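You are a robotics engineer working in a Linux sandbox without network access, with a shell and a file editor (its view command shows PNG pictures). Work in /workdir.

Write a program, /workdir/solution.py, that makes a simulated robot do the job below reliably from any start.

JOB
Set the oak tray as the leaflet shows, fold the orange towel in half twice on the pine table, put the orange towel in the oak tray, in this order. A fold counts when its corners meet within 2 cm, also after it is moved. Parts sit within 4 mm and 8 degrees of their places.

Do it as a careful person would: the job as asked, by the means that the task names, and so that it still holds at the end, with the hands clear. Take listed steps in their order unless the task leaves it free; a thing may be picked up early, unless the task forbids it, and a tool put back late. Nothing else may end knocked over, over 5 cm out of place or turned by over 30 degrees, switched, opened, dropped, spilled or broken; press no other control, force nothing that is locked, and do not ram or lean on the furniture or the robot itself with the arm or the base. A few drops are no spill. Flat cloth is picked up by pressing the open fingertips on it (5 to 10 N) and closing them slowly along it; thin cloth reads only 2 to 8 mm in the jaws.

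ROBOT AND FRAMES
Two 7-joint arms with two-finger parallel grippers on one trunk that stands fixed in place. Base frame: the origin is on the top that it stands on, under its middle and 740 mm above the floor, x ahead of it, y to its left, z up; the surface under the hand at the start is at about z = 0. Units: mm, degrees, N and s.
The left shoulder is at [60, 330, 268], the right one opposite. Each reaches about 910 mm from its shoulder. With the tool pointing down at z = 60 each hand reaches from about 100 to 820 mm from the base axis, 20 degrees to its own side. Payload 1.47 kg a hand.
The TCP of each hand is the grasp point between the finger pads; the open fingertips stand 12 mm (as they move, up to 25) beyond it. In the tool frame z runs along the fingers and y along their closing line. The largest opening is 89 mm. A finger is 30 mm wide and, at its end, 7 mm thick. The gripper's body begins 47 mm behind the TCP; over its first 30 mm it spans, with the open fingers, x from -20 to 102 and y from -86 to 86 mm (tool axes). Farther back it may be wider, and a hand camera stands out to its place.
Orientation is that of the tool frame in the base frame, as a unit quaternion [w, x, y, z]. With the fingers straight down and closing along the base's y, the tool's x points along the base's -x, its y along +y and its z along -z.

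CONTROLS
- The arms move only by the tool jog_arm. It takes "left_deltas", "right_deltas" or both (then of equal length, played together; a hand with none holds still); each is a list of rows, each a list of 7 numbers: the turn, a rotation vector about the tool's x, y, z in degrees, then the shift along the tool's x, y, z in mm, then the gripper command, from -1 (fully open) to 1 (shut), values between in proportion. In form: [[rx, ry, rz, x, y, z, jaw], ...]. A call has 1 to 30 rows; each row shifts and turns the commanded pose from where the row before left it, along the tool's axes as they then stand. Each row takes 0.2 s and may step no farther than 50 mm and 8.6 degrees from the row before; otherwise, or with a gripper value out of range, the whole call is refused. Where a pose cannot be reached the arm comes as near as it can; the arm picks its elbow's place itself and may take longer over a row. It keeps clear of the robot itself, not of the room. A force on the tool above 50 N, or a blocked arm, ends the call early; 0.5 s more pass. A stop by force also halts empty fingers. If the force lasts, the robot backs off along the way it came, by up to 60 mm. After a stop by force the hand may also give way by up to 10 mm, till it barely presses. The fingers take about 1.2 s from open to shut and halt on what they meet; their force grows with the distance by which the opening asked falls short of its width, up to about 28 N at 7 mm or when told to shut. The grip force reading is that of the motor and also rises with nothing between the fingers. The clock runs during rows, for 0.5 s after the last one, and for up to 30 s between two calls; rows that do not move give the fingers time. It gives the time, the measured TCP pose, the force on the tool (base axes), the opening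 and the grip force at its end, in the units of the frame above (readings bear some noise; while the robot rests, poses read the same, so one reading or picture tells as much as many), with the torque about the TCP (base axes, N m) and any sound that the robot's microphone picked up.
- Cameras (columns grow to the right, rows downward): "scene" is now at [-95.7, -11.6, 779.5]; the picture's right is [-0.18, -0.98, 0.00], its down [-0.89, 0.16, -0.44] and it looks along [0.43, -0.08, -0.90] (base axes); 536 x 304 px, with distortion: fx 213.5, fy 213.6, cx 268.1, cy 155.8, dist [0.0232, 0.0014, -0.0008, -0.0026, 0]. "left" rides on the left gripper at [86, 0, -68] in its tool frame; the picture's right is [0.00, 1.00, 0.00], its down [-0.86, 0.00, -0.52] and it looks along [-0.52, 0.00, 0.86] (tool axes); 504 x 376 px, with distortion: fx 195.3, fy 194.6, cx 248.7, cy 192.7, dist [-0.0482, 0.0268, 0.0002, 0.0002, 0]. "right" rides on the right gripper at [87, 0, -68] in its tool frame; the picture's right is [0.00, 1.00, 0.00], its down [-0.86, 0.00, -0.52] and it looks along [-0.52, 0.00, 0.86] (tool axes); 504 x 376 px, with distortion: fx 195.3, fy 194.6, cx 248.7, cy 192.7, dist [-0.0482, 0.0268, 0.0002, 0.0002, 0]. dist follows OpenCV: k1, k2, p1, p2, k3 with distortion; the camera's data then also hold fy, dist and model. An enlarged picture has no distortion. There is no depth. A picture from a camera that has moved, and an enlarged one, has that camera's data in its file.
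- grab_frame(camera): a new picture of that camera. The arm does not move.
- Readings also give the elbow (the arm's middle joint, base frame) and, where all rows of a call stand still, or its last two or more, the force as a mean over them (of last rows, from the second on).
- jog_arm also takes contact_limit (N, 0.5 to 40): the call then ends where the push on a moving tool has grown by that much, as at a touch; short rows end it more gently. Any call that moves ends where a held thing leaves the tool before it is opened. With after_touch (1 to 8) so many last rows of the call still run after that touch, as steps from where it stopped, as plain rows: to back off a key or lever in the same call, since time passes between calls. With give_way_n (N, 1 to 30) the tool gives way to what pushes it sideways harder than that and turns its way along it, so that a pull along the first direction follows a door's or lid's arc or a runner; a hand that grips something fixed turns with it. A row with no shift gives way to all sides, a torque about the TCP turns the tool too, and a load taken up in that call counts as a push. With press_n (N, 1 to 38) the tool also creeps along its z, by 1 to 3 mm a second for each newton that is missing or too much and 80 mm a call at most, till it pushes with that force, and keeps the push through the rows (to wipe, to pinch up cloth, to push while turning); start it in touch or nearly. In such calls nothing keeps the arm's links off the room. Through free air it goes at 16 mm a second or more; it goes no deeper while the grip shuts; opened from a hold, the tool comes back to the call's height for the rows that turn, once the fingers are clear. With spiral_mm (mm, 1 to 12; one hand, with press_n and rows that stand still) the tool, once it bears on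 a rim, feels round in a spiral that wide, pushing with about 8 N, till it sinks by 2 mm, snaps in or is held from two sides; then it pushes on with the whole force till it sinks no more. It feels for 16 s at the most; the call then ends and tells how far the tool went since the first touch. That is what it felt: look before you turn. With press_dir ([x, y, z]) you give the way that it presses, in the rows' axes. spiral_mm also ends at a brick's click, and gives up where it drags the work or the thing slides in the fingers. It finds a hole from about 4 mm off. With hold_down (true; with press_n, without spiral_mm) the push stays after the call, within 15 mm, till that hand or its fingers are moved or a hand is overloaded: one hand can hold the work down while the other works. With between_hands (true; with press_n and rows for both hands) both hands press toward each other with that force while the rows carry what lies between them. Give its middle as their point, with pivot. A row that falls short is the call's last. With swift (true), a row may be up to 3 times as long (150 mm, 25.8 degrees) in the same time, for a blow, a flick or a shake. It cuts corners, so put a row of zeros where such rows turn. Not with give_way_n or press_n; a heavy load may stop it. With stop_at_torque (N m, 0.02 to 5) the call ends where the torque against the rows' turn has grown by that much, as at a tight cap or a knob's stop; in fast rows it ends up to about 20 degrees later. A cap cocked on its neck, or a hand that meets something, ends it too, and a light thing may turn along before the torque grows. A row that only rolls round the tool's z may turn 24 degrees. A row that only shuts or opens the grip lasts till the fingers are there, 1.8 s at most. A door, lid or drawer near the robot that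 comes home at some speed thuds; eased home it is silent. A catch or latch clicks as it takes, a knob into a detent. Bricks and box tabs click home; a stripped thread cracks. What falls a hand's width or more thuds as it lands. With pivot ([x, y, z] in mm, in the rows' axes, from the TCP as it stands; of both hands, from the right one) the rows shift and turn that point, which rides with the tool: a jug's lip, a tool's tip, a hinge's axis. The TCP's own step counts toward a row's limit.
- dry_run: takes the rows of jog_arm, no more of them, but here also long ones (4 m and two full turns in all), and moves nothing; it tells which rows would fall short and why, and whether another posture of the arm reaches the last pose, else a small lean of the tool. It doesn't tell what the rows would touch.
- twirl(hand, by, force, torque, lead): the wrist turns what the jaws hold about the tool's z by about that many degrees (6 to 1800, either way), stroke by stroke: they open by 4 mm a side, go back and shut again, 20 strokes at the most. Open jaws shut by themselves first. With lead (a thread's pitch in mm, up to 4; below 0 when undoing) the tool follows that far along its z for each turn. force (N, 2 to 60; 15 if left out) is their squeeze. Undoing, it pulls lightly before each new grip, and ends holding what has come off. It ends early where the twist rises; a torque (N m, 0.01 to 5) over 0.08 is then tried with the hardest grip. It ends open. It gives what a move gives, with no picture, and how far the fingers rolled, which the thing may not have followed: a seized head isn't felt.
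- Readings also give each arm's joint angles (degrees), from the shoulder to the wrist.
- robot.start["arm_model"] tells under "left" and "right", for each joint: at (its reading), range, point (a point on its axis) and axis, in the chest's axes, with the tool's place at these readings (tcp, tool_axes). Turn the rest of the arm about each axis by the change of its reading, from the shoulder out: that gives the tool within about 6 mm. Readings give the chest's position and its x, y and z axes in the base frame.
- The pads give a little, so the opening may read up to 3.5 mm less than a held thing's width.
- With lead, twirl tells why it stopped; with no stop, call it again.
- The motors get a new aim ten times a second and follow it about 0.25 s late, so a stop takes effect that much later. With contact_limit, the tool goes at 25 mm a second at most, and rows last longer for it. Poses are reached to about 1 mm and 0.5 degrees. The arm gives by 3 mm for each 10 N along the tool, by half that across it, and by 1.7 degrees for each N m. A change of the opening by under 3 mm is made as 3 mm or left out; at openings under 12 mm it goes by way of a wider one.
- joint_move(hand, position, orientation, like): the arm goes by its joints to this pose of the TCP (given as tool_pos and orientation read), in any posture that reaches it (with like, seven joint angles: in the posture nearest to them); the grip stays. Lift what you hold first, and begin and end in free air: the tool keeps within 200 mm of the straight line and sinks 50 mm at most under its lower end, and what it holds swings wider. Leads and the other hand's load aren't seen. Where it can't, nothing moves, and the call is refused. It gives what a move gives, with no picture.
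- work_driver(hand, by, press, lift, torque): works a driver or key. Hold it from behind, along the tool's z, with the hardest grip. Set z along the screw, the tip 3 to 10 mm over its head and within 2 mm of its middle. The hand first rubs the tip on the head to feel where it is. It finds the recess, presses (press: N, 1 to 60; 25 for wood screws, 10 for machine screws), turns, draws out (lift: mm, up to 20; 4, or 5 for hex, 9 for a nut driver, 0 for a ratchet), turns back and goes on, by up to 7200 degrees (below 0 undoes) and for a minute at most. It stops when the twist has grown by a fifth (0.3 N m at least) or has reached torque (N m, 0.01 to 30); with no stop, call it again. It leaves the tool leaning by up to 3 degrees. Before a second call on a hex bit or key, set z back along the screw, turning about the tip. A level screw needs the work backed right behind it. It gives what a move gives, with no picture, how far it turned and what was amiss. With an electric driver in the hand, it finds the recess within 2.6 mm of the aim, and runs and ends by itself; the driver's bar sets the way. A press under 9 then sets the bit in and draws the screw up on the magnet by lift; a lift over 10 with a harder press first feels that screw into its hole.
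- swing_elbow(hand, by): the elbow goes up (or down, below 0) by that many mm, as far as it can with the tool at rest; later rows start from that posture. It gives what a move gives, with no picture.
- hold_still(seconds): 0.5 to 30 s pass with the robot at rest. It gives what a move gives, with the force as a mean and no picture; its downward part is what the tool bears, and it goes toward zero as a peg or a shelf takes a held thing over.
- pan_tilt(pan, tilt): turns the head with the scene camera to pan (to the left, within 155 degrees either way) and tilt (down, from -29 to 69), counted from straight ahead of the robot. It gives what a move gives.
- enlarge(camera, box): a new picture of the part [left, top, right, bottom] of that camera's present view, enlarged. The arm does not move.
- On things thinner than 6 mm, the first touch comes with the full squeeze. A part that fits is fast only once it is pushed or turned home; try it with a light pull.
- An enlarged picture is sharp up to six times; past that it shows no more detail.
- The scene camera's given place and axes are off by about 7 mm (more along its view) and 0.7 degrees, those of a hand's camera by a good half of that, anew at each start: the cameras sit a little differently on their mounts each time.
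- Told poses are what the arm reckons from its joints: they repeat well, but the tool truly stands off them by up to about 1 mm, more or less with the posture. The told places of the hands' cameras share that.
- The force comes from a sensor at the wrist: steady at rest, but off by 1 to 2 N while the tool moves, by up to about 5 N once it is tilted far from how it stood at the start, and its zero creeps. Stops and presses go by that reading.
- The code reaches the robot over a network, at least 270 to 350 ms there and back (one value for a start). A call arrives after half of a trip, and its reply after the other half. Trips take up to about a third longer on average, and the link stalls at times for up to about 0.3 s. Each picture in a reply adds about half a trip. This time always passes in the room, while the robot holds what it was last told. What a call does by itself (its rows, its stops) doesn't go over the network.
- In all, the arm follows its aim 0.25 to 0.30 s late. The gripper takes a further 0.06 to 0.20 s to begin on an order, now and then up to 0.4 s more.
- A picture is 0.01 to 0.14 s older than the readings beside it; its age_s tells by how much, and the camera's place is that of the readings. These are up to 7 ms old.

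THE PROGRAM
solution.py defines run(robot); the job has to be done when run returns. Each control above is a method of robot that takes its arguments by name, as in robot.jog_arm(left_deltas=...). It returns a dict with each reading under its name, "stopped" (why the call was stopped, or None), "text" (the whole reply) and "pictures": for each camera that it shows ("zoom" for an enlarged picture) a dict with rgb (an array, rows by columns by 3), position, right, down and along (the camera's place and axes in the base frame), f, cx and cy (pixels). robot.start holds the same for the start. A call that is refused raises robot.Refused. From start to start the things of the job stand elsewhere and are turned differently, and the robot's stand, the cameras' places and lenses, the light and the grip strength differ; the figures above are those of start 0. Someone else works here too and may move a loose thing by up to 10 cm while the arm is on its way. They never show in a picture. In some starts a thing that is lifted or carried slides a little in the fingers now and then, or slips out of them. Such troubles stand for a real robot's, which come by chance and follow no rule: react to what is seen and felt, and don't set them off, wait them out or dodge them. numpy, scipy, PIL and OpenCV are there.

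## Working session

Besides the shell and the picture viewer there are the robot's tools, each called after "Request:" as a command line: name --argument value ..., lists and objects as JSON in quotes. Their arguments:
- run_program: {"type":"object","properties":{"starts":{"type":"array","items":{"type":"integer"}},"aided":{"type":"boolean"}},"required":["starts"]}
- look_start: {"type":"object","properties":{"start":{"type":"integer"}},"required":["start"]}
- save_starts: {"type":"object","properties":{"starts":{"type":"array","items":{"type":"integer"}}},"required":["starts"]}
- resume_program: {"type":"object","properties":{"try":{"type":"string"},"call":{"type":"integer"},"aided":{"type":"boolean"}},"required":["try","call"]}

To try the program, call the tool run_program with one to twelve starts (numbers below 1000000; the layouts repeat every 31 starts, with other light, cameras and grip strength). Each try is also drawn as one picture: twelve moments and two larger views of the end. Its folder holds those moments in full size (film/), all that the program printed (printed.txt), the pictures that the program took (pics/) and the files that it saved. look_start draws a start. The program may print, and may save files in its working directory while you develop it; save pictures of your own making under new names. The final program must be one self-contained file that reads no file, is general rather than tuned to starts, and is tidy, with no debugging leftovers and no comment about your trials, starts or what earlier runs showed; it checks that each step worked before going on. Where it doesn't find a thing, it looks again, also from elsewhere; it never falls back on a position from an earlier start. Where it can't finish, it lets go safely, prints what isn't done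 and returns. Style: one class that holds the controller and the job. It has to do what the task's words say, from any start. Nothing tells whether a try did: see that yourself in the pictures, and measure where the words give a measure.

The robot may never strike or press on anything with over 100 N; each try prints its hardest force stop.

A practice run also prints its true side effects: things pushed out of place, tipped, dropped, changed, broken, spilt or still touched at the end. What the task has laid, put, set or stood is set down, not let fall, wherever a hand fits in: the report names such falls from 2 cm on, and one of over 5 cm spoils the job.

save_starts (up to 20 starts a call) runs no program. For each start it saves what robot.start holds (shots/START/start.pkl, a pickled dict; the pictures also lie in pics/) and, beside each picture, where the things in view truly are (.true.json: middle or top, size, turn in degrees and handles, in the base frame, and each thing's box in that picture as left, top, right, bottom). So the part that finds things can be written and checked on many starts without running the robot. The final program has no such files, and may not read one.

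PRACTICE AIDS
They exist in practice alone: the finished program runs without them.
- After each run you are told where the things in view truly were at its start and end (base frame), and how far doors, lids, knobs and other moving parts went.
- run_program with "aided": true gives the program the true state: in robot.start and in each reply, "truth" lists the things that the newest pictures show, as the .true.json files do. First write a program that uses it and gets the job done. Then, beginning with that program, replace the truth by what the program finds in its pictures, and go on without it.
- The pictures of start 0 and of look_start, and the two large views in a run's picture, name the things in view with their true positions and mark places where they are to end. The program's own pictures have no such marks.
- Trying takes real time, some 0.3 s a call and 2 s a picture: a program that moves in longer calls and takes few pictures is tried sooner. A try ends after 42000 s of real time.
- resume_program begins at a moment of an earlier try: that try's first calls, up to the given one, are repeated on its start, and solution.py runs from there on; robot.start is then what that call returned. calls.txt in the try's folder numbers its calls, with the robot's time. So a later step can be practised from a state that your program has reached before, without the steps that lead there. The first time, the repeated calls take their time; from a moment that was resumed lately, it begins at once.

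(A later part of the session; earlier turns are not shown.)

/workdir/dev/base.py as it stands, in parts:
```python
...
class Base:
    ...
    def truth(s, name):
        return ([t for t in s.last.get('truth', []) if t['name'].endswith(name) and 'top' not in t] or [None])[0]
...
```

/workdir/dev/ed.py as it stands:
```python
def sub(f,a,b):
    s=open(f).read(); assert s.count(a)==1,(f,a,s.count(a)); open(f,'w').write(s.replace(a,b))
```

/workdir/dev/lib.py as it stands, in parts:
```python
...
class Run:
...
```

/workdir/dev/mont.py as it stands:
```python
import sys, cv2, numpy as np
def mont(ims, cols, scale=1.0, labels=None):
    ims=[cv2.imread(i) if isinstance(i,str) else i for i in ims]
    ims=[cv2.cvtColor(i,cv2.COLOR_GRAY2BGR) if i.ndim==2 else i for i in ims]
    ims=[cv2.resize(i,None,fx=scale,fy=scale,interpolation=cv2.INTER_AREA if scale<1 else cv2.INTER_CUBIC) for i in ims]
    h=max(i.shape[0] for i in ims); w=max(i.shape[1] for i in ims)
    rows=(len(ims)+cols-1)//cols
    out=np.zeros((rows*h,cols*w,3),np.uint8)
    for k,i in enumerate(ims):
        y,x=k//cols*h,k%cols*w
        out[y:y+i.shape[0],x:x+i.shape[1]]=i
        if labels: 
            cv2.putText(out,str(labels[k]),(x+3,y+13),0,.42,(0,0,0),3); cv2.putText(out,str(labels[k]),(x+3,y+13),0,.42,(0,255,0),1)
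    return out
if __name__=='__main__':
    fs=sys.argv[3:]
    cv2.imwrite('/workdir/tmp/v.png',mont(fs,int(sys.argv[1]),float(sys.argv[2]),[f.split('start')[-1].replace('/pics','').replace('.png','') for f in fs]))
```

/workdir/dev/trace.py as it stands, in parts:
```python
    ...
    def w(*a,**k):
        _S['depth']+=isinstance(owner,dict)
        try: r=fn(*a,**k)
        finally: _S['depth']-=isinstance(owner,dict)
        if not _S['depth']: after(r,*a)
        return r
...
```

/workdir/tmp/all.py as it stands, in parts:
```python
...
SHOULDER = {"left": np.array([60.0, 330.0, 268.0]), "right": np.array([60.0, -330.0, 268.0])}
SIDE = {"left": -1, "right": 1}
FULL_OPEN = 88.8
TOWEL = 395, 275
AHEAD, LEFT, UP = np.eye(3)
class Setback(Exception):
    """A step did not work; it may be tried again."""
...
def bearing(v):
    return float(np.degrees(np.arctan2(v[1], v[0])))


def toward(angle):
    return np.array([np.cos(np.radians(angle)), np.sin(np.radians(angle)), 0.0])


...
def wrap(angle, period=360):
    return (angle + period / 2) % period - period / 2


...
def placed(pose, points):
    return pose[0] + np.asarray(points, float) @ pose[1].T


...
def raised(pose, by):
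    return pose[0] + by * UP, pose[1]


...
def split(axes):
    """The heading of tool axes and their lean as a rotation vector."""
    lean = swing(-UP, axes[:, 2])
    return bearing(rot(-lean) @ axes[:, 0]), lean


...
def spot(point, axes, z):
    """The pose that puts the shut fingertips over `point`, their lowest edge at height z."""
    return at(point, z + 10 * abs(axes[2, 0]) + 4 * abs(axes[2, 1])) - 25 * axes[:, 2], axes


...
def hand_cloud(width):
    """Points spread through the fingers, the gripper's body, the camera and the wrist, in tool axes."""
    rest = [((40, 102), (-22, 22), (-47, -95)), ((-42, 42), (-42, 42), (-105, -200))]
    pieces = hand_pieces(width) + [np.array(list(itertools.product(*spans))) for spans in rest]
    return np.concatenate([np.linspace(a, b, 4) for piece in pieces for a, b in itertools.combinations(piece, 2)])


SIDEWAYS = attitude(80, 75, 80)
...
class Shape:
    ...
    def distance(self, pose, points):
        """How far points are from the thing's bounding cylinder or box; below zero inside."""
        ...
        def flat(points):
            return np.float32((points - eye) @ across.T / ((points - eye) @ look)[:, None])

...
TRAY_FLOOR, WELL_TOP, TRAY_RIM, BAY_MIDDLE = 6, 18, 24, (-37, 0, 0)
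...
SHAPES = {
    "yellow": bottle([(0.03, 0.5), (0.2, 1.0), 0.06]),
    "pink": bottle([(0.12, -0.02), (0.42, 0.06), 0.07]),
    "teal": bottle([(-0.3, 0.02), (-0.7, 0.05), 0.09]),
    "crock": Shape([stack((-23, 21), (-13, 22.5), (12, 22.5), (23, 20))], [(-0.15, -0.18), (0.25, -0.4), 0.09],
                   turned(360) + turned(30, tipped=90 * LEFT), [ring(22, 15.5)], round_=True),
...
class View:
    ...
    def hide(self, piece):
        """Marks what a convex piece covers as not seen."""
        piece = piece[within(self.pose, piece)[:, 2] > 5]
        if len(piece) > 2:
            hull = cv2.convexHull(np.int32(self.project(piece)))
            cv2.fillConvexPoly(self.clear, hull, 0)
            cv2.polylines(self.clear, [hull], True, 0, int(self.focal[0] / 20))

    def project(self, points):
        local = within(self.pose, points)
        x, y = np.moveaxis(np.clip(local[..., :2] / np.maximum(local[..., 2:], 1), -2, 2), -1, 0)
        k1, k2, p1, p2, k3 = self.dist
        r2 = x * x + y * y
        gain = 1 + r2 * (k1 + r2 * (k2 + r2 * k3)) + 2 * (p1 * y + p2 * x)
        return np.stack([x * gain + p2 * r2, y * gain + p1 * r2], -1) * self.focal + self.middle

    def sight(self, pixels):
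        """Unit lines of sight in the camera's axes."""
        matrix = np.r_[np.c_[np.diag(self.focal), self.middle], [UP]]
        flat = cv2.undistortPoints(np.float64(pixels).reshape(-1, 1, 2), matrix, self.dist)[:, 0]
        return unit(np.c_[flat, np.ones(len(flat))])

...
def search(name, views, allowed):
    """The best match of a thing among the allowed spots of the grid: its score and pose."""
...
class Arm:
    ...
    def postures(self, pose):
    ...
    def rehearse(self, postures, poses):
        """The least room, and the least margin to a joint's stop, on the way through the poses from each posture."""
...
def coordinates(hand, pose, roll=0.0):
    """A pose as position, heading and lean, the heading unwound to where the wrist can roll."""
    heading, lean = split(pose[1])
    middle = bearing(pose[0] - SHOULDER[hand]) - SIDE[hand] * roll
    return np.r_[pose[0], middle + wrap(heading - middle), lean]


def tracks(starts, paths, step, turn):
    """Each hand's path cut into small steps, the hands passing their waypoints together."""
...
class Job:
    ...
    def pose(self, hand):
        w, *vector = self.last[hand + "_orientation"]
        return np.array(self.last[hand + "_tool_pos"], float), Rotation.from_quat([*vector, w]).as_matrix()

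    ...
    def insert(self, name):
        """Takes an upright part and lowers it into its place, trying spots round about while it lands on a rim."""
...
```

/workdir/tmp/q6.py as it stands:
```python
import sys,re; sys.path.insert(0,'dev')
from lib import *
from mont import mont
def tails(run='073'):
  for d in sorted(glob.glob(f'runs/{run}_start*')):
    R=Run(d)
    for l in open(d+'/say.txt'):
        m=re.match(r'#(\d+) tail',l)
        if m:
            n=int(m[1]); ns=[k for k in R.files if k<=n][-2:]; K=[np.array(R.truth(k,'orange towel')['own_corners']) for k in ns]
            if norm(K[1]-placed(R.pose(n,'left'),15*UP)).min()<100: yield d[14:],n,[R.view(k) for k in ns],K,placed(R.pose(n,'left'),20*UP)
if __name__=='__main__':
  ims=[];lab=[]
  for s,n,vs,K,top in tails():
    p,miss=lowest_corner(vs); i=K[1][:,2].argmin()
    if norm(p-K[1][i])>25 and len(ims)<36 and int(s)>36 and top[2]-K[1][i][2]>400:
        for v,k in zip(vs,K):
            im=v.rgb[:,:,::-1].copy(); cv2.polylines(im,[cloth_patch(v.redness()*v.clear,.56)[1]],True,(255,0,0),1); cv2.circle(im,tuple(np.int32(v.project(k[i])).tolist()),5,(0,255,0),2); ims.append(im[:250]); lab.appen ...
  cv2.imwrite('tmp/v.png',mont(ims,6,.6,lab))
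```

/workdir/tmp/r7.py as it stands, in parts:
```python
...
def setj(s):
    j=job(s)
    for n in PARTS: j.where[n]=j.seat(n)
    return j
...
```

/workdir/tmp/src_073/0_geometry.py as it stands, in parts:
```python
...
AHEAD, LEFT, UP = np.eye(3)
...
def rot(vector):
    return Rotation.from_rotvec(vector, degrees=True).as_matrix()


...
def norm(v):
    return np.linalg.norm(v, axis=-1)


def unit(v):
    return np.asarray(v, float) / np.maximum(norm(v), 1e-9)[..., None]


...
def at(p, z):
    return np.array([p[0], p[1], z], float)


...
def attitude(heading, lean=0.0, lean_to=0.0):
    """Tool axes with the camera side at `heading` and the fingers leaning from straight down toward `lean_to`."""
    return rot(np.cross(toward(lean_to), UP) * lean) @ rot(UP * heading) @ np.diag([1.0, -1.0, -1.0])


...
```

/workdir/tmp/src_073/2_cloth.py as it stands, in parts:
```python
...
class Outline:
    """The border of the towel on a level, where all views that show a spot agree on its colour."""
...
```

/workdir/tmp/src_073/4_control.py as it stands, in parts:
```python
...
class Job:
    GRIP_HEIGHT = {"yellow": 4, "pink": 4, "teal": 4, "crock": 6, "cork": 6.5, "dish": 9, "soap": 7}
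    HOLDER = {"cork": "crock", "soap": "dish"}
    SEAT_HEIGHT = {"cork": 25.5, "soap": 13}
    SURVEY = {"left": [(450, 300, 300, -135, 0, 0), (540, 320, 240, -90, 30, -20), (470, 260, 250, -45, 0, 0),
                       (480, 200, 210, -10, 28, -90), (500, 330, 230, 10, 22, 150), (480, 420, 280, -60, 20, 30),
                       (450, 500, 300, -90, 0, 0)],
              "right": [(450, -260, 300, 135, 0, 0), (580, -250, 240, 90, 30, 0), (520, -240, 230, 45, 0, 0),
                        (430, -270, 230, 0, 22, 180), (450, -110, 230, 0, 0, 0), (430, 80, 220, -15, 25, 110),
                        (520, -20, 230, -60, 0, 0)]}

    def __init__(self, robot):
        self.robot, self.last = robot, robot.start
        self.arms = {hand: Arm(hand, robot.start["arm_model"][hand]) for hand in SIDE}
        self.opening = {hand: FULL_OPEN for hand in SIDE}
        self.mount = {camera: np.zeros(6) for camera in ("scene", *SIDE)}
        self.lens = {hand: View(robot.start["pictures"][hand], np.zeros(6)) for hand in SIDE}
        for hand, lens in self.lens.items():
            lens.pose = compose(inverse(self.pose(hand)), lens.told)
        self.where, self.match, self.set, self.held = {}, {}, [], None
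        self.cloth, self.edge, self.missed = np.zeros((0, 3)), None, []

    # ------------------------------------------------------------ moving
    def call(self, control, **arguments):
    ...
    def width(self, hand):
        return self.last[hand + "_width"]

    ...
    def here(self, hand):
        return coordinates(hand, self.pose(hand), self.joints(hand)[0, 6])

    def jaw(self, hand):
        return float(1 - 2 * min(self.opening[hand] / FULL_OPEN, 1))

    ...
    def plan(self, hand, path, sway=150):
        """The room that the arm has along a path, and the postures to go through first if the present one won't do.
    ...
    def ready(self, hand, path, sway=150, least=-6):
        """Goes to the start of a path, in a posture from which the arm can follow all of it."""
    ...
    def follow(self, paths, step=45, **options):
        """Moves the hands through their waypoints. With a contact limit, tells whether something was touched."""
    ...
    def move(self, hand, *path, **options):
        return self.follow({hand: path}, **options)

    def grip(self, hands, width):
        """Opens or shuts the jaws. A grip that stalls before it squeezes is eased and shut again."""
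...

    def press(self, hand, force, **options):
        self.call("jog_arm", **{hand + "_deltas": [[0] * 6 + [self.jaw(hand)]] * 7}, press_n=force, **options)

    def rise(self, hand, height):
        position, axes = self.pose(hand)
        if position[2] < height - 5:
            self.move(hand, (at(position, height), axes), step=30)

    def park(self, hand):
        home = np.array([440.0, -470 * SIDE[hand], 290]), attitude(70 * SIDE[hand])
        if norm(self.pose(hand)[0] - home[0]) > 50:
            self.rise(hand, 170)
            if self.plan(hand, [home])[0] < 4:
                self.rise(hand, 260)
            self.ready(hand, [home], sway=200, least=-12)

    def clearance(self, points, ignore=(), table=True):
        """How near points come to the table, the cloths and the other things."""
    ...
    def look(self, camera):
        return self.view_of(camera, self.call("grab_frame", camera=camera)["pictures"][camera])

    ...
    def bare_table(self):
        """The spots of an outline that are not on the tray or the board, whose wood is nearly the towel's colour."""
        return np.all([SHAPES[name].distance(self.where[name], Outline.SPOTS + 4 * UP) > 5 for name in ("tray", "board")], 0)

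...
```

```bash
cd /workdir; python3 - <<'E'
import sys,re; sys.path.insert(0,'dev')
from ed import sub
def method(f,name,new):
    s=open(f).read(); m=re.search(r'^( *)def '+name+r'\(.*?(?=^\1def |^\1# ---|^class |^# ---|\Z)',s,re.S|re.M); assert m,name
    tail=re.search(r'\n*$',m[0])[0]
    open(f,'w').write(s[:m.start()]+(new.strip('\n')+tail if new else '')+s[m.end():])
open('dev/ed.py','a').write('''import re
def method(f,name,new):
    s=open(f).read(); m=re.search(r'^( *)def '+name+r'\\(.*?(?=^\\1def |^\\1# ---|^class |^# ---|\\Z)',s,re.S|re.M); assert m,name
    tail=re.search(r'\\n*$',m[0])[0]
    open(f,'w').write(s[:m.start()]+(new.strip('\\n')+tail if new else '')+s[m.end():])
''')
method('src/0_geometry.py','carrying','''
def carrying(along, lean, share):
    """Tool axes that hold the folded towel by its corners, from lying (share 0) to hanging (share 1)."""
    return attitude(along + 25 * share, lean + (42 - lean) * share, along + 90 - 65 * share)


def outstretched(rise, lean, heading=0.0):
    """Tool axes with the fingers leaning to the left and then raised toward the front."""
    return rot(UP * heading) @ rot(LEFT * -rise) @ attitude(0, lean, 90)
''')
method('src/2_cloth.py','lowest_corner','''
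def hanging_patch(view):
    """The pixels of the cloth that hangs into a view from above, with its paler rims."""
    redness = view.redness() * view.clear
    labels = cv2.connectedComponents(cv2.morphologyEx(np.uint8(redness > 0.6), cv2.MORPH_OPEN, np.ones((3, 3))))[1]
    counts = np.bincount(labels[3], minlength=2)[1:]
    core = (labels == counts.argmax() + 1) & (counts.max() > 8)
    near = cv2.dilate(np.uint8(core), np.ones((61, 31))) & (redness > 0.42)
    labels = cv2.connectedComponents(near)[1]
    return np.argwhere(np.isin(labels, labels[core]) & (near > 0))[:, ::-1]


def lowest_corner(views):
    """The lowest point of a hanging cloth, where the lines of sight to it meet; None if a view doesn't show it."""
    eyes, crossers = [], []
    for view in views:
        pixels = hanging_patch(view)
        if len(pixels) < 150:
            return None
        rays = view.sight(pixels) @ view.pose[1].T
        slopes = rays[:, 2] / np.maximum(rays @ unit(at(view.pose[1][:, 2], 0)), 0.05)
        ray = unit(rays[slopes < slopes.min() + 0.008].mean(0))
        eyes.append(view.pose[0])
        crossers.append(np.eye(3) - np.outer(ray, ray))
    return np.linalg.lstsq(np.concatenate(crossers), np.concatenate([c @ e for c, e in zip(crossers, eyes)]))[0]
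''')
E
cat > tmp/q7.py <<'E'
import sys; sys.path.insert(0,'tmp')
from q6 import *
C=[c for c in tails() if norm(c[3][0]-c[3][1])[c[3][1][:,2].argmin()]<5]
r=[(lowest_corner(vs),K[1][K[1][:,2].argmin()],t,s,n) for s,n,vs,K,t in C]
print('none at z',[int(k[2]) for p,k,*_ in r if p is None])
e=np.array([norm(p-k) for p,k,t,*_ in r if p is not None and t[2]-k[2]>350]); print(len(e),np.percentile(e,[50,75,90]),(e>15).sum())
print([(s,n,(p-k).astype(int).tolist()) for p,k,t,s,n in r if p is not None and t[2]-k[2]>420 and norm(p-k)>15])
print(np.median([p-k for p,k,t,s,n in r if p is not None and t[2]-k[2]>420],0))
E
python3 tmp/q7.py; grep -B4 -m1 "no room" runs/073_start39/say.txt | cut -c1-140;  grep -B3 -m1 "run out of room" runs/073_start53/say.txt | cut -c1-140
```

```text
none at z [377, 298, 338, 257, 265, 243, 225, 244, 280, 251, 267]
130 [ 7.8 28.4 98.5] 40
[('34', 325, [-15, -28, 18]), ('34', 329, [-9, -26, 18]), ('39', 137, [2, 14, 20]), ('39', 142, [-1, 0, 17]), ('39', 146, [-11, -47, 91]), ('44', 156, [1, -27, 10]), ('44', 260, [-8, -21, 12]), ('47', 210, [-6, -14, 14]), ('47', 510, [40, -87, 70]), ('47', 516, [-13, -9, 4]), ('48', 88, [-8, -45, 54]), ('48', 93, [1, 0, 19]), ('53', 117, [-19, -19, 44]), ('53', 126, [-15, -43, 64]), ('58', 269, [7, 52, -19]), ('60', 284, [-3, -20, 35]), ('60', 384, [-11, -22, 14]), ('60', 388, [-41, -103, 67]), ('60', 393, [-66, -109, 76]), ('60', 397, [-65, -101, 71])]
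[-1.1 -2.2  4.4]
#146 tail [588,61,120] 6.9 err [-8.9,-20.7,35]
#148 grip [r,3.2,28.0]
#148 TOWEL caught 398 [[539,75,174],[545,118,516],[543,84,314],[595,83,85]] .16 top 539 d [344,204,234,105,140,435]
#154 TIGHT left -13.2 ([420,329,346] y-72 t155)
#154 SETBACK the left arm has no room for that
#49 refine yellow .71 [-.89,.33,.00] .17 err [-1.1,.10,1.0]  90
#51 refine yellow .71 [-1.6,.58,.00] .37 err [-1.8,.40,1.0]  90
#53 grip [l,28.4,28.3]
#55 SETBACK the left arm would run out of room
```

```bash
cd /workdir; cat > tmp/q8.py <<'E'
import sys; sys.path.insert(0,'tmp')
from q6 import *
ims=[];lab=[]
for s,n in ((39,146),(53,126),(60,393),(48,88),(47,510),(60,284)):
    R=Run(f'073_start{s}')
    for k in [k for k in R.files if k<=n][-2:]:
        v=R.view(k); K=np.array(R.truth(k,'orange towel')['own_corners']); c=np.int32(v.project(K[K[:,2].argmin()])); x=max(c[0]-60,0); y=max(c[1]-130,0)
        im=v.rgb[:,:,::-1].copy(); m=np.zeros(im.shape[:2],np.uint8); p=hanging_patch(v); m[p[:,1],p[:,0]]=1; cv2.drawContours(im,cv2.findContours(m,0,1)[0],-1,(255,0,0),1)
        red=cv2.applyColorMap(np.uint8(np.clip(v.redness(),0,1)*255),cv2.COLORMAP_JET)
        ims+=[im[y:y+150,x:x+120],red[y:y+150,x:x+120]]; lab+=[f"{s} {n}",'']
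cv2.imwrite('tmp/v.png',mont(ims,8,1.5,lab))
E
python3 tmp/q8.py
```

```text
(no output)
```

View /workdir/tmp/v.png

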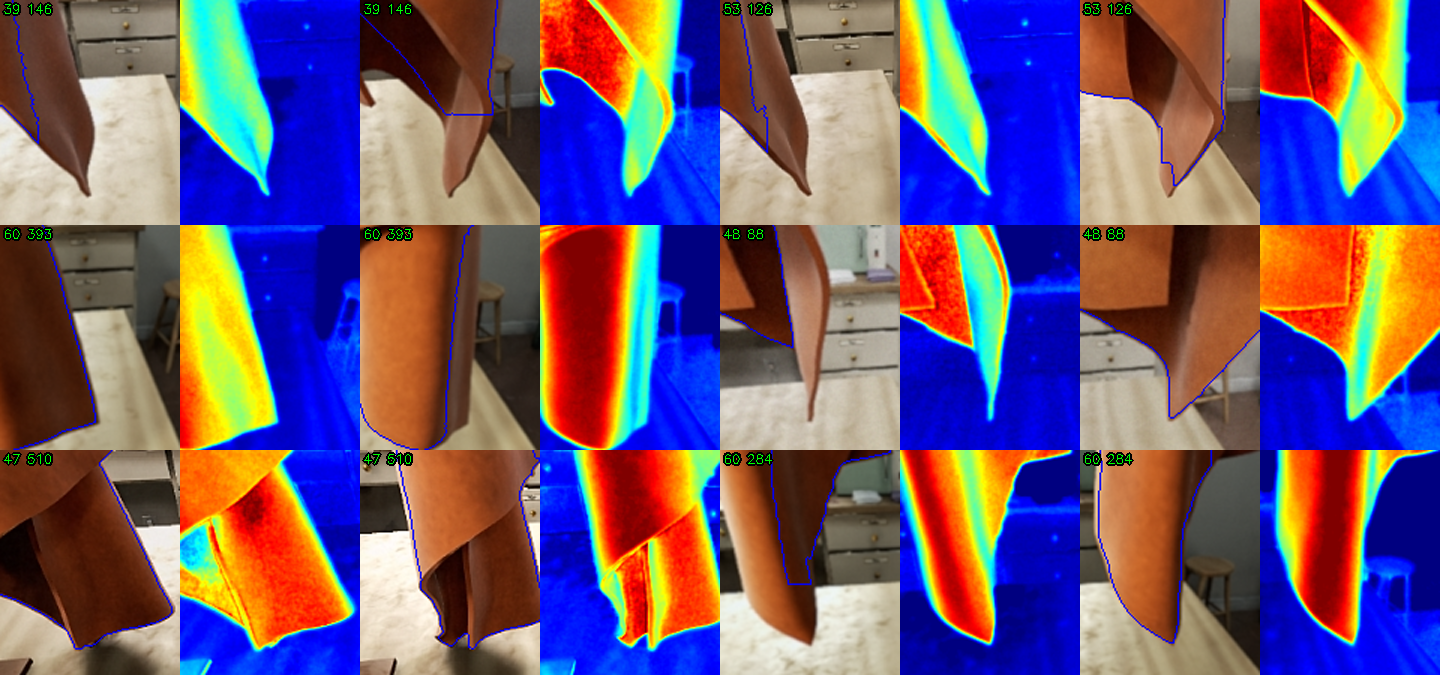

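```bash
cd /workdir; cat > tmp/q7.py <<'E'
import sys; sys.path.insert(0,'tmp')
from q6 import *
import lib
C=[c for c in tails() if norm(c[3][0]-c[3][1])[c[3][1][:,2].argmin()]<5]
for lev in (.3,.33,.36,.4,.44):
    def hp(view):
        red=view.redness()*view.clear; labels=cv2.connectedComponents(np.uint8(red>lev))[1]
        return np.argwhere(np.isin(labels,labels[3][minimum_filter1d(red[3],5)>.5]))[:,::-1]
    lib.hanging_patch=hp
    r=[(lowest_corner(vs),K[1][K[1][:,2].argmin()],t,s,n) for s,n,vs,K,t in C]
    e=np.array([norm(p-k) for p,k,t,*_ in r if p is not None and t[2]-k[2]>350]); print(lev,len(e),np.percentile(e,[50,75,90]),(e>15).sum(),'none',[int(k[2]) for p,k,*_ in r if p is None])
    print(*[f"{s}/{n}:{norm(p-k):.0f}" for p,k,t,s,n in r if p is not None and t[2]-k[2]>420 and norm(p-k)>15])
E
python3 tmp/q7.py; grep -n "def hide" -A8 src/1_vision.py
```

```text
0.3 131 [  5.6  23.2 140.1] 37 none [377, 298, 338, 257, 265, 243, 244, 280, 251, 267]
31/142:76 34/325:38 34/329:31 44/142:166 44/147:193 44/151:211 44/156:262 44/260:189 44/264:182 44/682:86 47/510:120 47/516:19 48/98:19 60/393:146 60/397:143
0.33 131 [  6.2  14.4 109.1] 31 none [377, 298, 338, 257, 265, 243, 244, 280, 251, 267]
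34/325:38 34/329:31 44/147:192 44/151:201 44/156:220 44/260:180 44/264:174 44/682:71 47/510:120 47/516:18 60/393:149 60/397:143
0.36 131 [  5.4  10.9 102.3] 27 none [377, 298, 338, 257, 265, 243, 244, 280, 251, 267]
34/325:25 34/329:31 44/156:220 44/260:180 47/510:120 47/516:18 58/269:51 60/163:16 60/393:148 60/397:140
0.4 131 [ 6.3 11.9 98.3] 26 none [377, 298, 338, 257, 265, 243, 244, 280, 251, 267]
34/325:40 34/329:34 44/156:218 44/260:31 47/510:120 47/516:18 48/98:20 58/269:56 60/393:148 60/397:141
0.44 131 [ 6.2 12.6 78.9] 27 none [377, 298, 338, 257, 265, 243, 244, 280, 251, 267]
34/325:37 34/329:35 44/156:32 47/510:122 47/516:17 48/93:21 48/98:16 58/269:58 60/163:16 60/231:15 60/393:146 60/397:141
119:    def hide(self, piece):
120-        """Marks what a convex piece covers as not seen."""
121-        piece = piece[within(self.pose, piece)[:, 2] > 5]
122-        if len(piece) > 2:
123-            hull = cv2.convexHull(np.int32(self.project(piece)))
124-            cv2.fillConvexPoly(self.clear, hull, 0)
125-            cv2.polylines(self.clear, [hull], True, 0, int(self.focal[0] / 20))
126-
127-    def project(self, points):
```

```bash
cd /workdir; python3 - <<'E'
import sys,re; sys.path.insert(0,'dev')
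from ed import *
method('src/2_cloth.py','hanging_patch','''
def hanging_patch(view):
    """The pixels of the cloth that hangs into a view from above, with its paler rims."""
    redness = view.redness() * view.clear
    labels = cv2.connectedComponents(np.uint8(redness > 0.38))[1]
    return np.argwhere(np.isin(labels, labels[3][minimum_filter1d(redness[3], 5) > 0.5]))[:, ::-1]
''')
sub('src/4_control.py','''    def press(self''','''    def grip_on_the_way(self, hand, width, shift):
        """Takes the jaws to an opening while the hand makes a short move."""
        before, self.opening[hand] = self.jaw(hand), width
        step = (np.array(shift) / 5 @ self.pose(hand)[1]).tolist()
        jaws = np.linspace(before, self.jaw(hand), 6)[1:].tolist()
        self.call("jog_arm", **{hand + "_deltas": [[0, 0, 0, *step, jaw] for jaw in jaws]})

    def press(self''')
E
cat > src/6_towel.py <<'E'

    # ------------------------------------------------------------ handling the towel

    def lane(self):
        """The y from which the table is free for the towel, to the left of the tray."""
        return placed(self.where["tray"], SHAPES["tray"].points)[:, 1].max() + 62

    def look_down(self, hand, middle, z):
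        """Two views of a spot, from opposite sides and from as nearly above it as the arm gets."""
        out = bearing(at(middle, 0) - SHOULDER[hand]) / 2
        headings = sorted((out - 80, out + 80), key=lambda heading: abs(heading - self.here(hand)[3]))
        self.rise(hand, 150)
        self.opening[hand] = FULL_OPEN
        for over in np.linspace(at(middle, z), [530, -330 * SIDE[hand], 300], 7):
            path = [(over + 0.1 * z * toward(heading), attitude(heading)) for heading in headings]
            if self.plan(hand, path)[0] > 2:
                break
        self.ready(hand, path)
        views = [self.look(hand)]
        self.move(hand, path[1])
        return views + [self.look(hand)]

    def see_towel(self):
        """The outline of the towel on the table, seen from above its middle."""
        self.park("right")
        lane = self.lane()
        for middle in ((565, lane + 195, 0), (520, lane + 80, 0), (520, lane + 380, 0)):
            with contextlib.suppress(Setback):
                for _ in range(2):
                    over = np.clip(middle, [430, lane + 60, 0], [620, 450, 0])
                    outline = Outline(self.look_down("left", over, 300), 4, self.bare_table())
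                    self.cloth, middle = outline.inside, outline.middle
                    if norm(middle - over) < 110:
                        break
                return outline
        raise Setback("the towel is not to be found")

    def pinch(self, spots, width, then):
        """Presses the open fingertips on the cloth at each hand's point and heading, gathers it and lifts a little."""
        poses = {}
        for hand, (point, heading) in spots.items():
            self.rise(hand, 100)
            self.opening[hand] = width
            leaning = [spot(point, attitude(heading, lean, heading), 0) for lean in (0, 12, -12, 24, -24)]
            paths = [[raised(pose, 90), pose, raised(pose, 90), *then[hand]] for pose in leaning]
            path = max(paths, key=lambda path: min(self.plan(hand, path)[0], 6))
            self.ready(hand, path)
            poses[hand] = path[1]
        self.follow({hand: [raised(pose, 5)] for hand, pose in poses.items()}, step=30)
        rows = [[0] * 6 + [jaw] for jaw in [self.jaw(hand)] * 5 + np.linspace(self.jaw(hand), 1, 7).tolist()]
        self.call("jog_arm", **{hand + "_deltas": rows for hand in spots}, press_n=6)
        self.grip(spots, 0)
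        self.follow({hand: [raised(pose, 25)] for hand, pose in poses.items()}, step=15)
        if min(map(self.width, spots)) < 1:
            raise Setback("the jaws did not get the towel")

    def sweep(self, hand, y, heading, stops):
        """A path of the fingertips by x, height and lean; the right hand, which reaches across, leans more."""
        share, lean_to = (1, 33) if hand == "right" else (0.75, 0)
        return [spot([x, y], attitude(heading * SIDE[hand], share * lean, lean_to), z) for x, z, lean in stops]

    def over_edge(self, hand, y, heading, drop, end):
        """The way out over the table's far edge with a hanging cloth, down, and back, which draws it out flat."""
        stops = (-90, drop + 50, 45), (34, drop + 30, 54), (36, 50, 54), (-50, 22, 45)
        return self.sweep(hand, y, heading, [(self.edge + x, z, lean) for x, z, lean in stops] + [(end, 10, 22)])

    def pull_taut(self, pose):
        """Moves the left hand toward a pose till the cloth between the hands is taut. Gives its fingertips' y."""
        self.move("left", pose, contact_limit=3.5)
        return placed(self.pose("left"), 25 * UP)[1]

    def leave(self, hands, width):
        """Lets go of a cloth that was drawn toward the robot, and backs away from it."""
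        self.grip(hands, width)
        paths = {}
        for hand in hands:
            position, axes = self.pose(hand)
            outward = -6 * SIDE[hand] * (len(hands) - 1)
            paths[hand] = [(position + shift, axes) for shift in ([-12, outward, 18], [20 * (position[0] < 500), 0, 130])]
        self.follow(paths)

    def put_towel_down(self):
        """Lays down what the hands hold of the towel, so that the held corners stand out, and lets go."""
        holding = [hand for hand in SIDE if self.opening[hand] == 0 and self.width(hand) > 1]
        for hand in SIDE:
            if hand not in holding and self.opening[hand] < FULL_OPEN:
                with contextlib.suppress(Setback):
                    self.leave([hand], max(self.opening[hand], 50))
                    self.opening[hand] = FULL_OPEN
                    self.park(hand)
        if not holding:
            return
        tips = {hand: placed(self.pose(hand), 25 * UP) for hand in holding}
        height = max(300, *(tip[2] for tip in tips.values()))
        lanes = {"right": self.lane() + 70, "left": max(self.lane() + 200, 250)}
        if len(holding) == 2:
            lanes = {"right": self.lane(), "left": self.lane() + min(norm(tips["left"] - tips["right"]), 420)}
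        for end in (450, 500, 550) if any(tip[2] > 60 or tip[0] > self.edge - 70 for tip in tips.values()) else ():
            stops = (620, height, 42), (end + 70, 112, 32), (end, 12, 25)
            paths = {hand: self.sweep(hand, lanes[hand], 70, stops) for hand in holding}
            with contextlib.suppress(Setback):
                for hand, path in paths.items():
                    self.ready(hand, [raised(self.pose(hand), 30), *path], sway=60)
                self.follow(paths, step=30)
                break
        with contextlib.suppress(Setback):
            self.leave(holding, 50)

    # ------------------------------------------------------------ spreading the towel

    def best_tip(self, outline):
        """The corner to lift by: a sharp one toward the near right that lies free and has not been missed before."""
        def drawback(tip):
            point, _, angle = tip
            cramped = min(SHAPES[name].distance(self.where[name], at(point, 4)) for name in ("tray", "board")) < 25
            misses = sum(norm(point - missed) < 30 for missed in self.missed)
            return abs(angle - 70) + 0.5 * point @ toward(30) + 150 * (misses + cramped + 2 * (point[0] > self.edge - 25))

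        return min(outline.tips() or [(outline.middle, 0, 0)], key=drawback)

    def see_tail(self, near):
        """The lowest corner of the hanging towel, if the right hand sees it from the side."""
        views = []
        for aside in (70, -35):
            position = at(near + aside * SIDEWAYS[:, 1] - 150 * SIDEWAYS[:, 2], max(near[2], 150))
            self.move("right", (position, SIDEWAYS))
            views.append(self.look("right"))
            for name in ("tray", "board", "pink"):
                views[-1].hide(placed(self.where[name], SHAPES[name].points))
        return lowest_corner(views)

    def catch_tail(self, top, heading):
        """Brings the hanging towel's lowest corner before the right hand, which takes it. Gives the hands' distance."""
        near = at(top - [15, 50, 0], 150)
        self.opening["right"] = FULL_OPEN
        self.ready("right", [(at(near - 150 * SIDEWAYS[:, 2], 190), SIDEWAYS), (near, SIDEWAYS), self.diagonal(0, False)["right"][0]])
        for attempt in range(14):
            tail, held = self.see_tail(near), placed(self.pose("left"), 20 * UP)
            tail = at(held, 260) if tail is None else tail
            if norm((tail - held)[:2]) > 140 or tail[2] < 90:
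                continue
            sink = min(tail[2] - 160, top[2] - 370) * (tail[2] > 205)
            side = wrap(bearing(tail - held) + 75)
            turn = np.clip(heading + np.clip(side, -25, 25) - side, -185, 10) - heading
            turn *= abs(turn) > 25 and norm((tail - held)[:2]) > 30 and attempt < 8
            if sink > 10 or turn:
                top, heading = top - sink * UP, heading + turn
                self.move("left", (top, attitude(heading, 35, -20)), step=25)
                self.call("hold_still", seconds=1)
                tail = at(held, -sink) + rot(UP * turn) @ (tail - at(held, 0))
            elif norm(tail - near) < 10 + 2 * attempt:
                catch = tail + 6 * UP - 14 * SIDEWAYS[:, 2]
                self.move("right", (catch - 70 * SIDEWAYS[:, 2], SIDEWAYS), (catch, SIDEWAYS), step=25)
                self.grip(["right"], 0)
                if self.width("right") > 1:
                    return norm(held - tail)
                self.grip(["right"], FULL_OPEN)
                self.move("right", (catch - 100 * SIDEWAYS[:, 2], SIDEWAYS))
            near = tail
        raise Setback("the jaws did not get the hanging corner")

    def diagonal(self, span, backward):
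        """The way to lay the towel down by its diagonal: slantwise, so that the other corners trail behind."""
        stops = (440, 320, 33), (420, 240, 33), (450, 188, 33), (620, 112, 38), (700, 25, 42)
        if backward:
            stops = (560, 320, 38), (680, 240, 45), (650, 188, 42), (520, 112, 30), (445, 25, 22)
        return {hand: self.sweep(hand, min(self.lane(), 0) + 0.95 * apart, 70, stops[:1])
                + self.sweep(hand, self.lane() + apart, 70, stops[1:]) for hand, apart in (("left", span), ("right", 0))}

    def take_diagonal(self, outline):
        """Lifts the towel by a corner and catches the opposite one, which hangs lowest. Gives their distance."""
        heading = -105
        top = np.array([535, max(self.lane() + 60, 40), 610]), attitude(heading, 35, -20)
        point, inward, _ = self.best_tip(outline)
        self.missed.append(point)
        self.pinch({"left": (point + 3 * len(self.missed) * toward(inward), inward)}, 46,
                   {"left": [top, *self.diagonal(450, False)["left"]]})
        self.missed.clear()
        self.move("left", raised(self.pose("left"), 190), top, step=40)
        return self.catch_tail(top[0], heading)

    def lay_diagonal(self, span, backward):
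        """Lays the towel down, folded along its diagonal. The right hand keeps its corner."""
        paths = self.diagonal(span, backward)
        self.follow({hand: path[:1] for hand, path in paths.items()}, step=35)
        self.ready("right", paths["right"] + self.over_edge("right", self.lane(), 45, 280, 450), sway=50)
        self.ready("left", paths["left"], sway=50)
        self.follow({hand: path[1:] for hand, path in paths.items()}, step=25)
        self.move("left", raised(self.pose("left"), -15))
        self.grip(["left"], 50)
        position, axes = self.pose("left")
        self.move("left", (position + [0, 25, 30], axes), (position + [0, 25, 110], axes))

    def take_long_edge(self, span, backward):
        """The left hand takes the corner that shares a long edge with the right's, and both draw the towel out."""
        expected = np.array([650 if backward else 500, self.lane() + 0.67 * span, 0])
        outline = Outline(self.look_down("left", [np.clip(expected[0], 530, 600), expected[1]], 230), 4, self.bare_table())
        tips = [tip for tip in outline.tips() if norm(tip[0] - expected) < 100 and tip[2] < 112]
        if not tips:
            self.leave(["right"], 50)
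            raise Setback("the towel's next corner does not show")
        point, inward, _ = min(tips, key=lambda tip: norm(tip[0] - expected))
        self.draw_flat({"left": (point, inward)})

    def draw_flat(self, corners):
        """Takes up the corners, pulls the long edge between the hands taut and draws the towel out flat."""
        def way(hand, apart):
            return self.over_edge(hand, self.lane() + apart, 45, 280, 445)

        self.pinch(corners, 46, {"left": way("left", 390), "right": way("right", 0)})
        self.follow({hand: [raised(self.pose(hand), 70), way(hand, apart)[0]] for hand, apart in (("left", 330), ("right", 0))},
                    step=35)
        self.ready("right", way("right", 0), sway=60)
        apart = self.pull_taut(way("left", 425)[0]) - 8 - self.lane()
        if not -65 < apart - TOWEL[0] < 15:
            raise Setback("the hands do not hold the ends of a long edge")
        self.follow({"left": way("left", apart), "right": way("right", 0)}, step=25)
        self.leave(SIDE, 45)

    def spread(self):
        """Gets the towel to lie open and flat, and gives its outline.

        It opens only if the flap with the next corner lies on top. Where it stays doubled, it is laid the other way.
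        """
        drawn, backward = 0, False
        for _ in range(16):
            outline = self.see_towel()
            tips = [outline.corner(90, *signs) for signs in ((-1, 1), (1, 1), (1, -1), (-1, -1))]
            sides = [norm(tips[i][0] - tips[i - 3][0]) - TOWEL[i % 2] for i in range(4)]
            square, share = [62 < tip[2] < 116 for tip in tips], outline.area / np.prod(TOWEL)
            if share > 0.92 and all(square) and -28 < min(sides[0] + 12, *sides[1:]) <= max(sides) < 15:
                return outline
            try:
                if drawn < 2 and share > 0.75 and all(square[:2]) and -45 < sides[0] < 5:
                    drawn = 2
                    self.draw_flat({"right": tips[0][:2], "left": tips[1][:2]})
                    continue
                drawn, backward = 0, backward != (drawn == 1 and share < 0.65)
                span = self.take_diagonal(outline)
                if span < 395:
                    raise Setback("the hands do not hold opposite corners")
                self.lay_diagonal(span, backward)
                self.take_long_edge(span, backward)
                drawn = 1
            except Setback as setback:
                print(f"Trying again: {setback}")
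                self.put_towel_down()
        raise Setback("the towel does not lie flat")

    # ------------------------------------------------------------ folding the towel and putting it in the tray

    def fold_lengthwise(self, outline):
        """Lifts the flat towel by the middles of its short edges, so that it folds, and draws it onto the table.

        The first draw shows how far the corners trail; after the second they stand just over the table's far edge.
        """
        def way(hand, y, end=self.edge - 135):
            return self.over_edge(hand, y, 90, 130, end)

        middles = {hand: (outline.corner(90, -side, 1)[0] + outline.corner(90, -side, -1)[0]) / 2 for hand, side in SIDE.items()}
        along = bearing(middles["left"] - middles["right"])
        ends = {hand: outline.points[norm(outline.points - middles[hand]).argmin()] + 15 * side * toward(along)
                for hand, side in SIDE.items()}
        y = {"right": max(40, self.lane() - 34)}
        y["left"] = y["right"] + norm(ends["left"] - ends["right"]) - 4
        self.pinch({hand: (ends[hand], along + 180 * (hand == "left")) for hand in SIDE}, 50, {hand: way(hand, y[hand]) for hand in SIDE})
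        self.follow({hand: [raised(self.pose(hand), 70), way(hand, y[hand])[0]] for hand in SIDE}, step=25)
        y["left"] = self.pull_taut(way("left", y["left"] + 45)[0]) - 5
        self.follow({hand: way(hand, y[hand]) for hand in SIDE}, step=25)
        trail = {}
        for hand, side in SIDE.items():
            held = placed(self.pose(hand), 25 * UP)
            tips = [tip[0] - held for tip in Outline([self.look(hand)], 8, self.bare_table()).tips()]
            trail[hand] = min(tips, key=lambda tip: norm(tip - [135, -15 * side, 0]), default=[0])[0]
        if not all(105 < length < 138 for length in trail.values()):
            raise Setback("the corners of the first fold do not meet")
        self.follow({hand: way(hand, y[hand], self.edge + 27 - trail[hand]) for hand in SIDE}, step=25)
        self.leave(SIDE, 40)
        self.park("right")
        return Outline(self.look_down("left", [self.edge - 120, y["right"] + 180], 300), 8, self.bare_table())

    def corner_way(self, hand, corner, out=0):
        """The way to corners that overhang the table, on which one finger comes under them from the side."""
        side = SIDE[hand]
        axes = outstretched(16, 42 * side)
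        origin = np.array([self.edge + 20 + out, corner[1], 0]) - 25 * axes[:, 2]
        gap = SHAPES["tray"].distance(self.where["tray"], placed((origin + 36 * side * LEFT, axes), hand_cloud(84))).min()
        stops = (-70, -30, 138), (0, 0, 63), (0, 25, -6), (0, 44, -6)
        return [(origin + [x + max(0, 2 - gap), side * y, z], axes) for x, y, z in stops]

    def take_corners(self, hand, corner, layers, then):
        """Takes a stack of overhanging corners by its faces, so that they stay together."""
        self.opening[hand] = 84
        self.ready(hand, self.corner_way(hand, corner) + then, least=-3)
        for out in (0, 4, 8):
            _, over, *under = self.corner_way(hand, corner, out)
            self.move(hand, over)
            if not self.move(hand, *under, contact_limit=6):
                break
        self.grip_on_the_way(hand, 40, [0, -8 * SIDE[hand], 29])
        position, axes = self.pose(hand)
        self.move(hand, (position - 8 * AHEAD, axes), step=6)
        self.grip([hand], 0)
        if self.width(hand) < 1.9 * layers:
            raise Setback("the jaws did not get all the corners")

    def fold_across(self, strip):
        """Turns the strip's left corners over onto its right ones, like a page.

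        They go low at first, so that the whole end tips over, and then in a taut arc, so that it doesn't drag.
        """
        start, goal = (strip.corner(90, side, -1)[0] for side in (1, -1))
        turn = [spot([self.edge + x, goal[1] + share * (start[1] - goal[1]) + y], outstretched(*angles), z)
                for x, share, y, z, *angles in self.PAGE_TURN]
        self.take_corners("left", start, 2, turn)
        self.move("left", *turn[:-2], step=20)
        self.grip_on_the_way("left", 36, [0, -12, 0])
        self.move("left", *turn[-2:], step=15)
        packet = Outline(self.look_down("left", [self.edge - 120, goal[1] + 115], 220), 12, self.bare_table())
        self.cloth = packet.inside
        return packet

    def bay_ways(self):
        """The ways to lay the hanging towel into the tray's bay, toward either end of it, that keep clear of the parts."""
        tray = self.where["tray"]
        stops = (235, 305, 1), (235, 235, 1), (165, 185, 0.85), (70, 108, 0.5), (20, 51, 0.2), (0, 23, 0)
        for along in bearing(tray[1][:, 0]) + np.array([180, 0]):
            end = placed(tray, BAY_MIDDLE) + rot(UP * along) @ [52, -68, 0]
            for lean in (40, 32, 24, 16):
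                way = [spot(end - back * toward(along - 65), carrying(along, lean, share), z) for back, z, share in stops]
                if self.clearance(np.concatenate([placed(pose, hand_cloud(30)) for pose in way[-2:]])) > 4:
                    yield way
                    break

    def lay_in_tray(self, packet):
        """Carries the folded towel by all four corners and lays it in the tray's bay."""
        corner = packet.corner(90, -1, -1)[0]
        lift = [spot([self.edge + x, corner[1] + y], carrying(0, 40, share), z)
                for x, y, z, share in ((-10, 42, 75, 0.3), (-70, 75, 185, 0.75), (-140, 100, 305, 1))]
        self.park("left")
        self.take_corners("right", corner, 4, lift)
        self.move("right", *lift, step=25)
        self.cloth = np.zeros((0, 3))
        way = max(self.bay_ways(), key=lambda way: min(self.plan("right", way, 60)[0], 0), default=None)
        if way is None:
            raise Setback("there is no room in the tray")
        self.ready("right", way, sway=60, least=-10)
        self.move("right", *way[1:], step=20)
        self.grip(["right"], 30)
        position, axes = self.pose("right")
        self.move("right", *[(position + rot(UP * split(axes)[0]) @ shift, axes) for shift in ([14, -24, 20], [20, -40, 150])],
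                  step=15)

    def see_bay(self):
        """The outline of what lies of the towel in and on the tray."""
        self.park("left")
        views = self.look_down("right", placed(self.where["tray"], BAY_MIDDLE), 200)
        return Outline(views, 22, SHAPES["tray"].distance(self.where["tray"], Outline.SPOTS + 4 * UP) < 40, 0.72)

    def out_of_tray(self):
        """Brings the towel back from the tray to the table."""
        middle = placed(self.where["tray"], BAY_MIDDLE)
        heading = wrap(bearing(self.where["tray"][1][:, 0]) - 45, 180) + 45
        path = [spot(middle, attitude(heading), 290), self.sweep("right", self.lane() + 60, 80, [(560, 290, 25)])[0]]
        self.pinch({"right": (middle, heading)}, 70, {"right": path})
        self.move("right", *path, step=25)
        self.put_towel_down()
E
python3 - <<'E'
import sys,re; sys.path.insert(0,'dev')
from ed import *
sub('src/4_control.py','''(520, -20, 230, -60, 0, 0)]}
''','''(520, -20, 230, -60, 0, 0)]}
    # x from the table's far edge, share of the strip's length and y from its right end, z, and the tool's angles
    PAGE_TURN = [(0, 1, -45, 75, 16, -35, 0), (-45, 1, -110, 101, 16, -15, -30), (-40, 0.5, 0, 101, 21, 5, -10),
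                 (-22, 0.25, 20, 95, 23, 10, 10), (-12, 0, 85, 104, 25, 10, 10), (-8, 0, 61, 97, 28, 10, 10),
                 (-6, 0, 46, 69, 30, 10, 10), (-4, 0, 32, 35, 30, 6, 10), (-9, 0, 12, 65, 30, 2, 10), (-40, 0, 30, 120, 30, 0, 10)]
''')
sub('src/6_towel.py',"self.follow({hand: [raised(pose, 5)] for hand, pose in poses.items()}, step=30)","self.follow({hand: [raised(pose, spots[hand][0][2] + 5)] for hand, pose in poses.items()}, step=30)")
sub('src/6_towel.py','{"right": (middle, heading)}','{"right": (at(middle, 21), heading)}')
E
cat > tmp/r46.py <<'E'
from r7 import *
def m(j,h,p):
    a=j.arms[h]; Q=a.postures(p[0])
    return int(a.rehearse(Q,tracks({h:coordinates(h,p[0])},{h:p[1:]},50,12)[h]).min(0).max()) if len(Q) else -99
for s in range(31):
  try: j=setj(s); j.edge=740; y=j.lane()
  except KeyError: print(s,'?'); continue
  W=list(j.bay_ways()); st=((620,300,42),(520,112,32),(450,12,25))
  print(s,int(y),int(bearing(j.where['tray'][1][:,0])),'bay',[(int(wrap(split(w[-1][1])[0]-bearing(j.where['tray'][1][:,0])+90)-90),m(j,'right',w)) for w in W],'diag',*[m(j,h,j.diagonal(sp,b)[h]) for b in (0,1) for h,sp in (('left',400),('right',0))],'put',m(j,'right',j.sweep('right',y+70,70,st)),m(j,'left',j.sweep('left',max(y+200,250),70,st)),m(j,'left',j.sweep('left',y+230,70,st)))
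E
cd tmp; python3 r46.py
```

```text
0 -46 83 bay [(-180, -8), (0, -56)] diag 29 32 28 40 put 28 30 34
1 3 -173 bay [(-180, 30), (0, -99)] diag 30 24 29 31 put 18 30 30
2 -16 89 bay [(-180, -99), (0, -57)] diag 29 24 28 26 put 22 30 31
3 -43 178 bay [(-180, 27), (0, -99)] diag 29 26 28 27 put 26 29 33
4 18 89 bay [(-180, -99), (0, -56)] diag 31 22 30 29 put 15 30 30
5 55 89 bay [(-180, -99), (0, -73)] diag 33 15 32 21 put 8 29 28
6 39 89 bay [(-180, -99), (0, -85)] diag 32 18 31 25 put 11 29 29
7 12 88 bay [(-180, -99), (0, -55)] diag 31 23 29 29 put 16 29 30
8 59 80 bay [(-180, -99), (0, -57)] diag 33 14 32 21 put 7 29 28
9 -28 175 bay [(-180, 30), (0, -99)] diag 29 30 28 37 put 25 29 32
10 -9 89 bay [(-180, -84), (0, -53)] diag 29 27 29 34 put 21 30 31
11 12 91 bay [(-180, -99), (0, -73)] diag 31 23 29 30 put 16 30 30
12 50 89 bay [(-180, -99), (0, -66)] diag 33 16 32 22 put 9 29 28
13 -12 94 bay [(-180, 0), (0, -64)] diag 29 27 28 34 put 21 30 31
14 39 97 bay [(-180, -99), (0, -69)] diag 32 18 31 25 put 11 29 29
15 0 84 bay [(-180, -99), (0, -40)] diag 30 25 29 32 put 19 30 30
16 -55 91 bay [(-180, 3), (0, -76)] diag 29 33 28 38 put 30 30 34
17 79 91 bay [(-180, -99), (0, -64)] diag 35 10 34 16 put 4 28 28
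18 70 94 bay [(-180, -99), (0, -71)] diag 34 12 33 18 put 5 29 28
19 65 91 bay [(-180, -99), (0, -80)] diag 34 13 33 19 put 6 29 28
20 21 86 bay [(-180, -99), (0, -71)] diag 31 21 30 28 put 14 30 29
21 40 87 bay [(-180, -99), (0, -49)] diag 32 18 31 24 put 11 30 29
22 41 -91 bay [(-180, -64), (0, -99)] diag 32 17 31 24 put 11 30 29
23 -46 -83 bay [(-180, -67), (0, -86)] diag 29 32 28 40 put 28 30 34
24 40 88 bay [(-180, -99), (0, -70)] diag 32 18 31 24 put 11 30 29
25 13 91 bay [(-180, -99), (0, -62)] diag 31 23 30 29 put 16 30 30
26 -73 94 bay [(-180, 13), (0, -52)] diag 29 33 27 39 put 34 30 36
27 47 -94 bay [(-180, -64), (0, -99)] diag 33 16 31 23 put 9 30 29
28 17 89 bay [(-180, -99), (0, -68)] diag 31 22 30 29 put 15 30 30
29 40 -2 bay [(-180, -99), (0, 29)] diag 32 18 31 24 put 11 30 29
30 4 89 bay [(-180, -99), (0, -68)] diag 30 24 29 31 put 18 30 30
```

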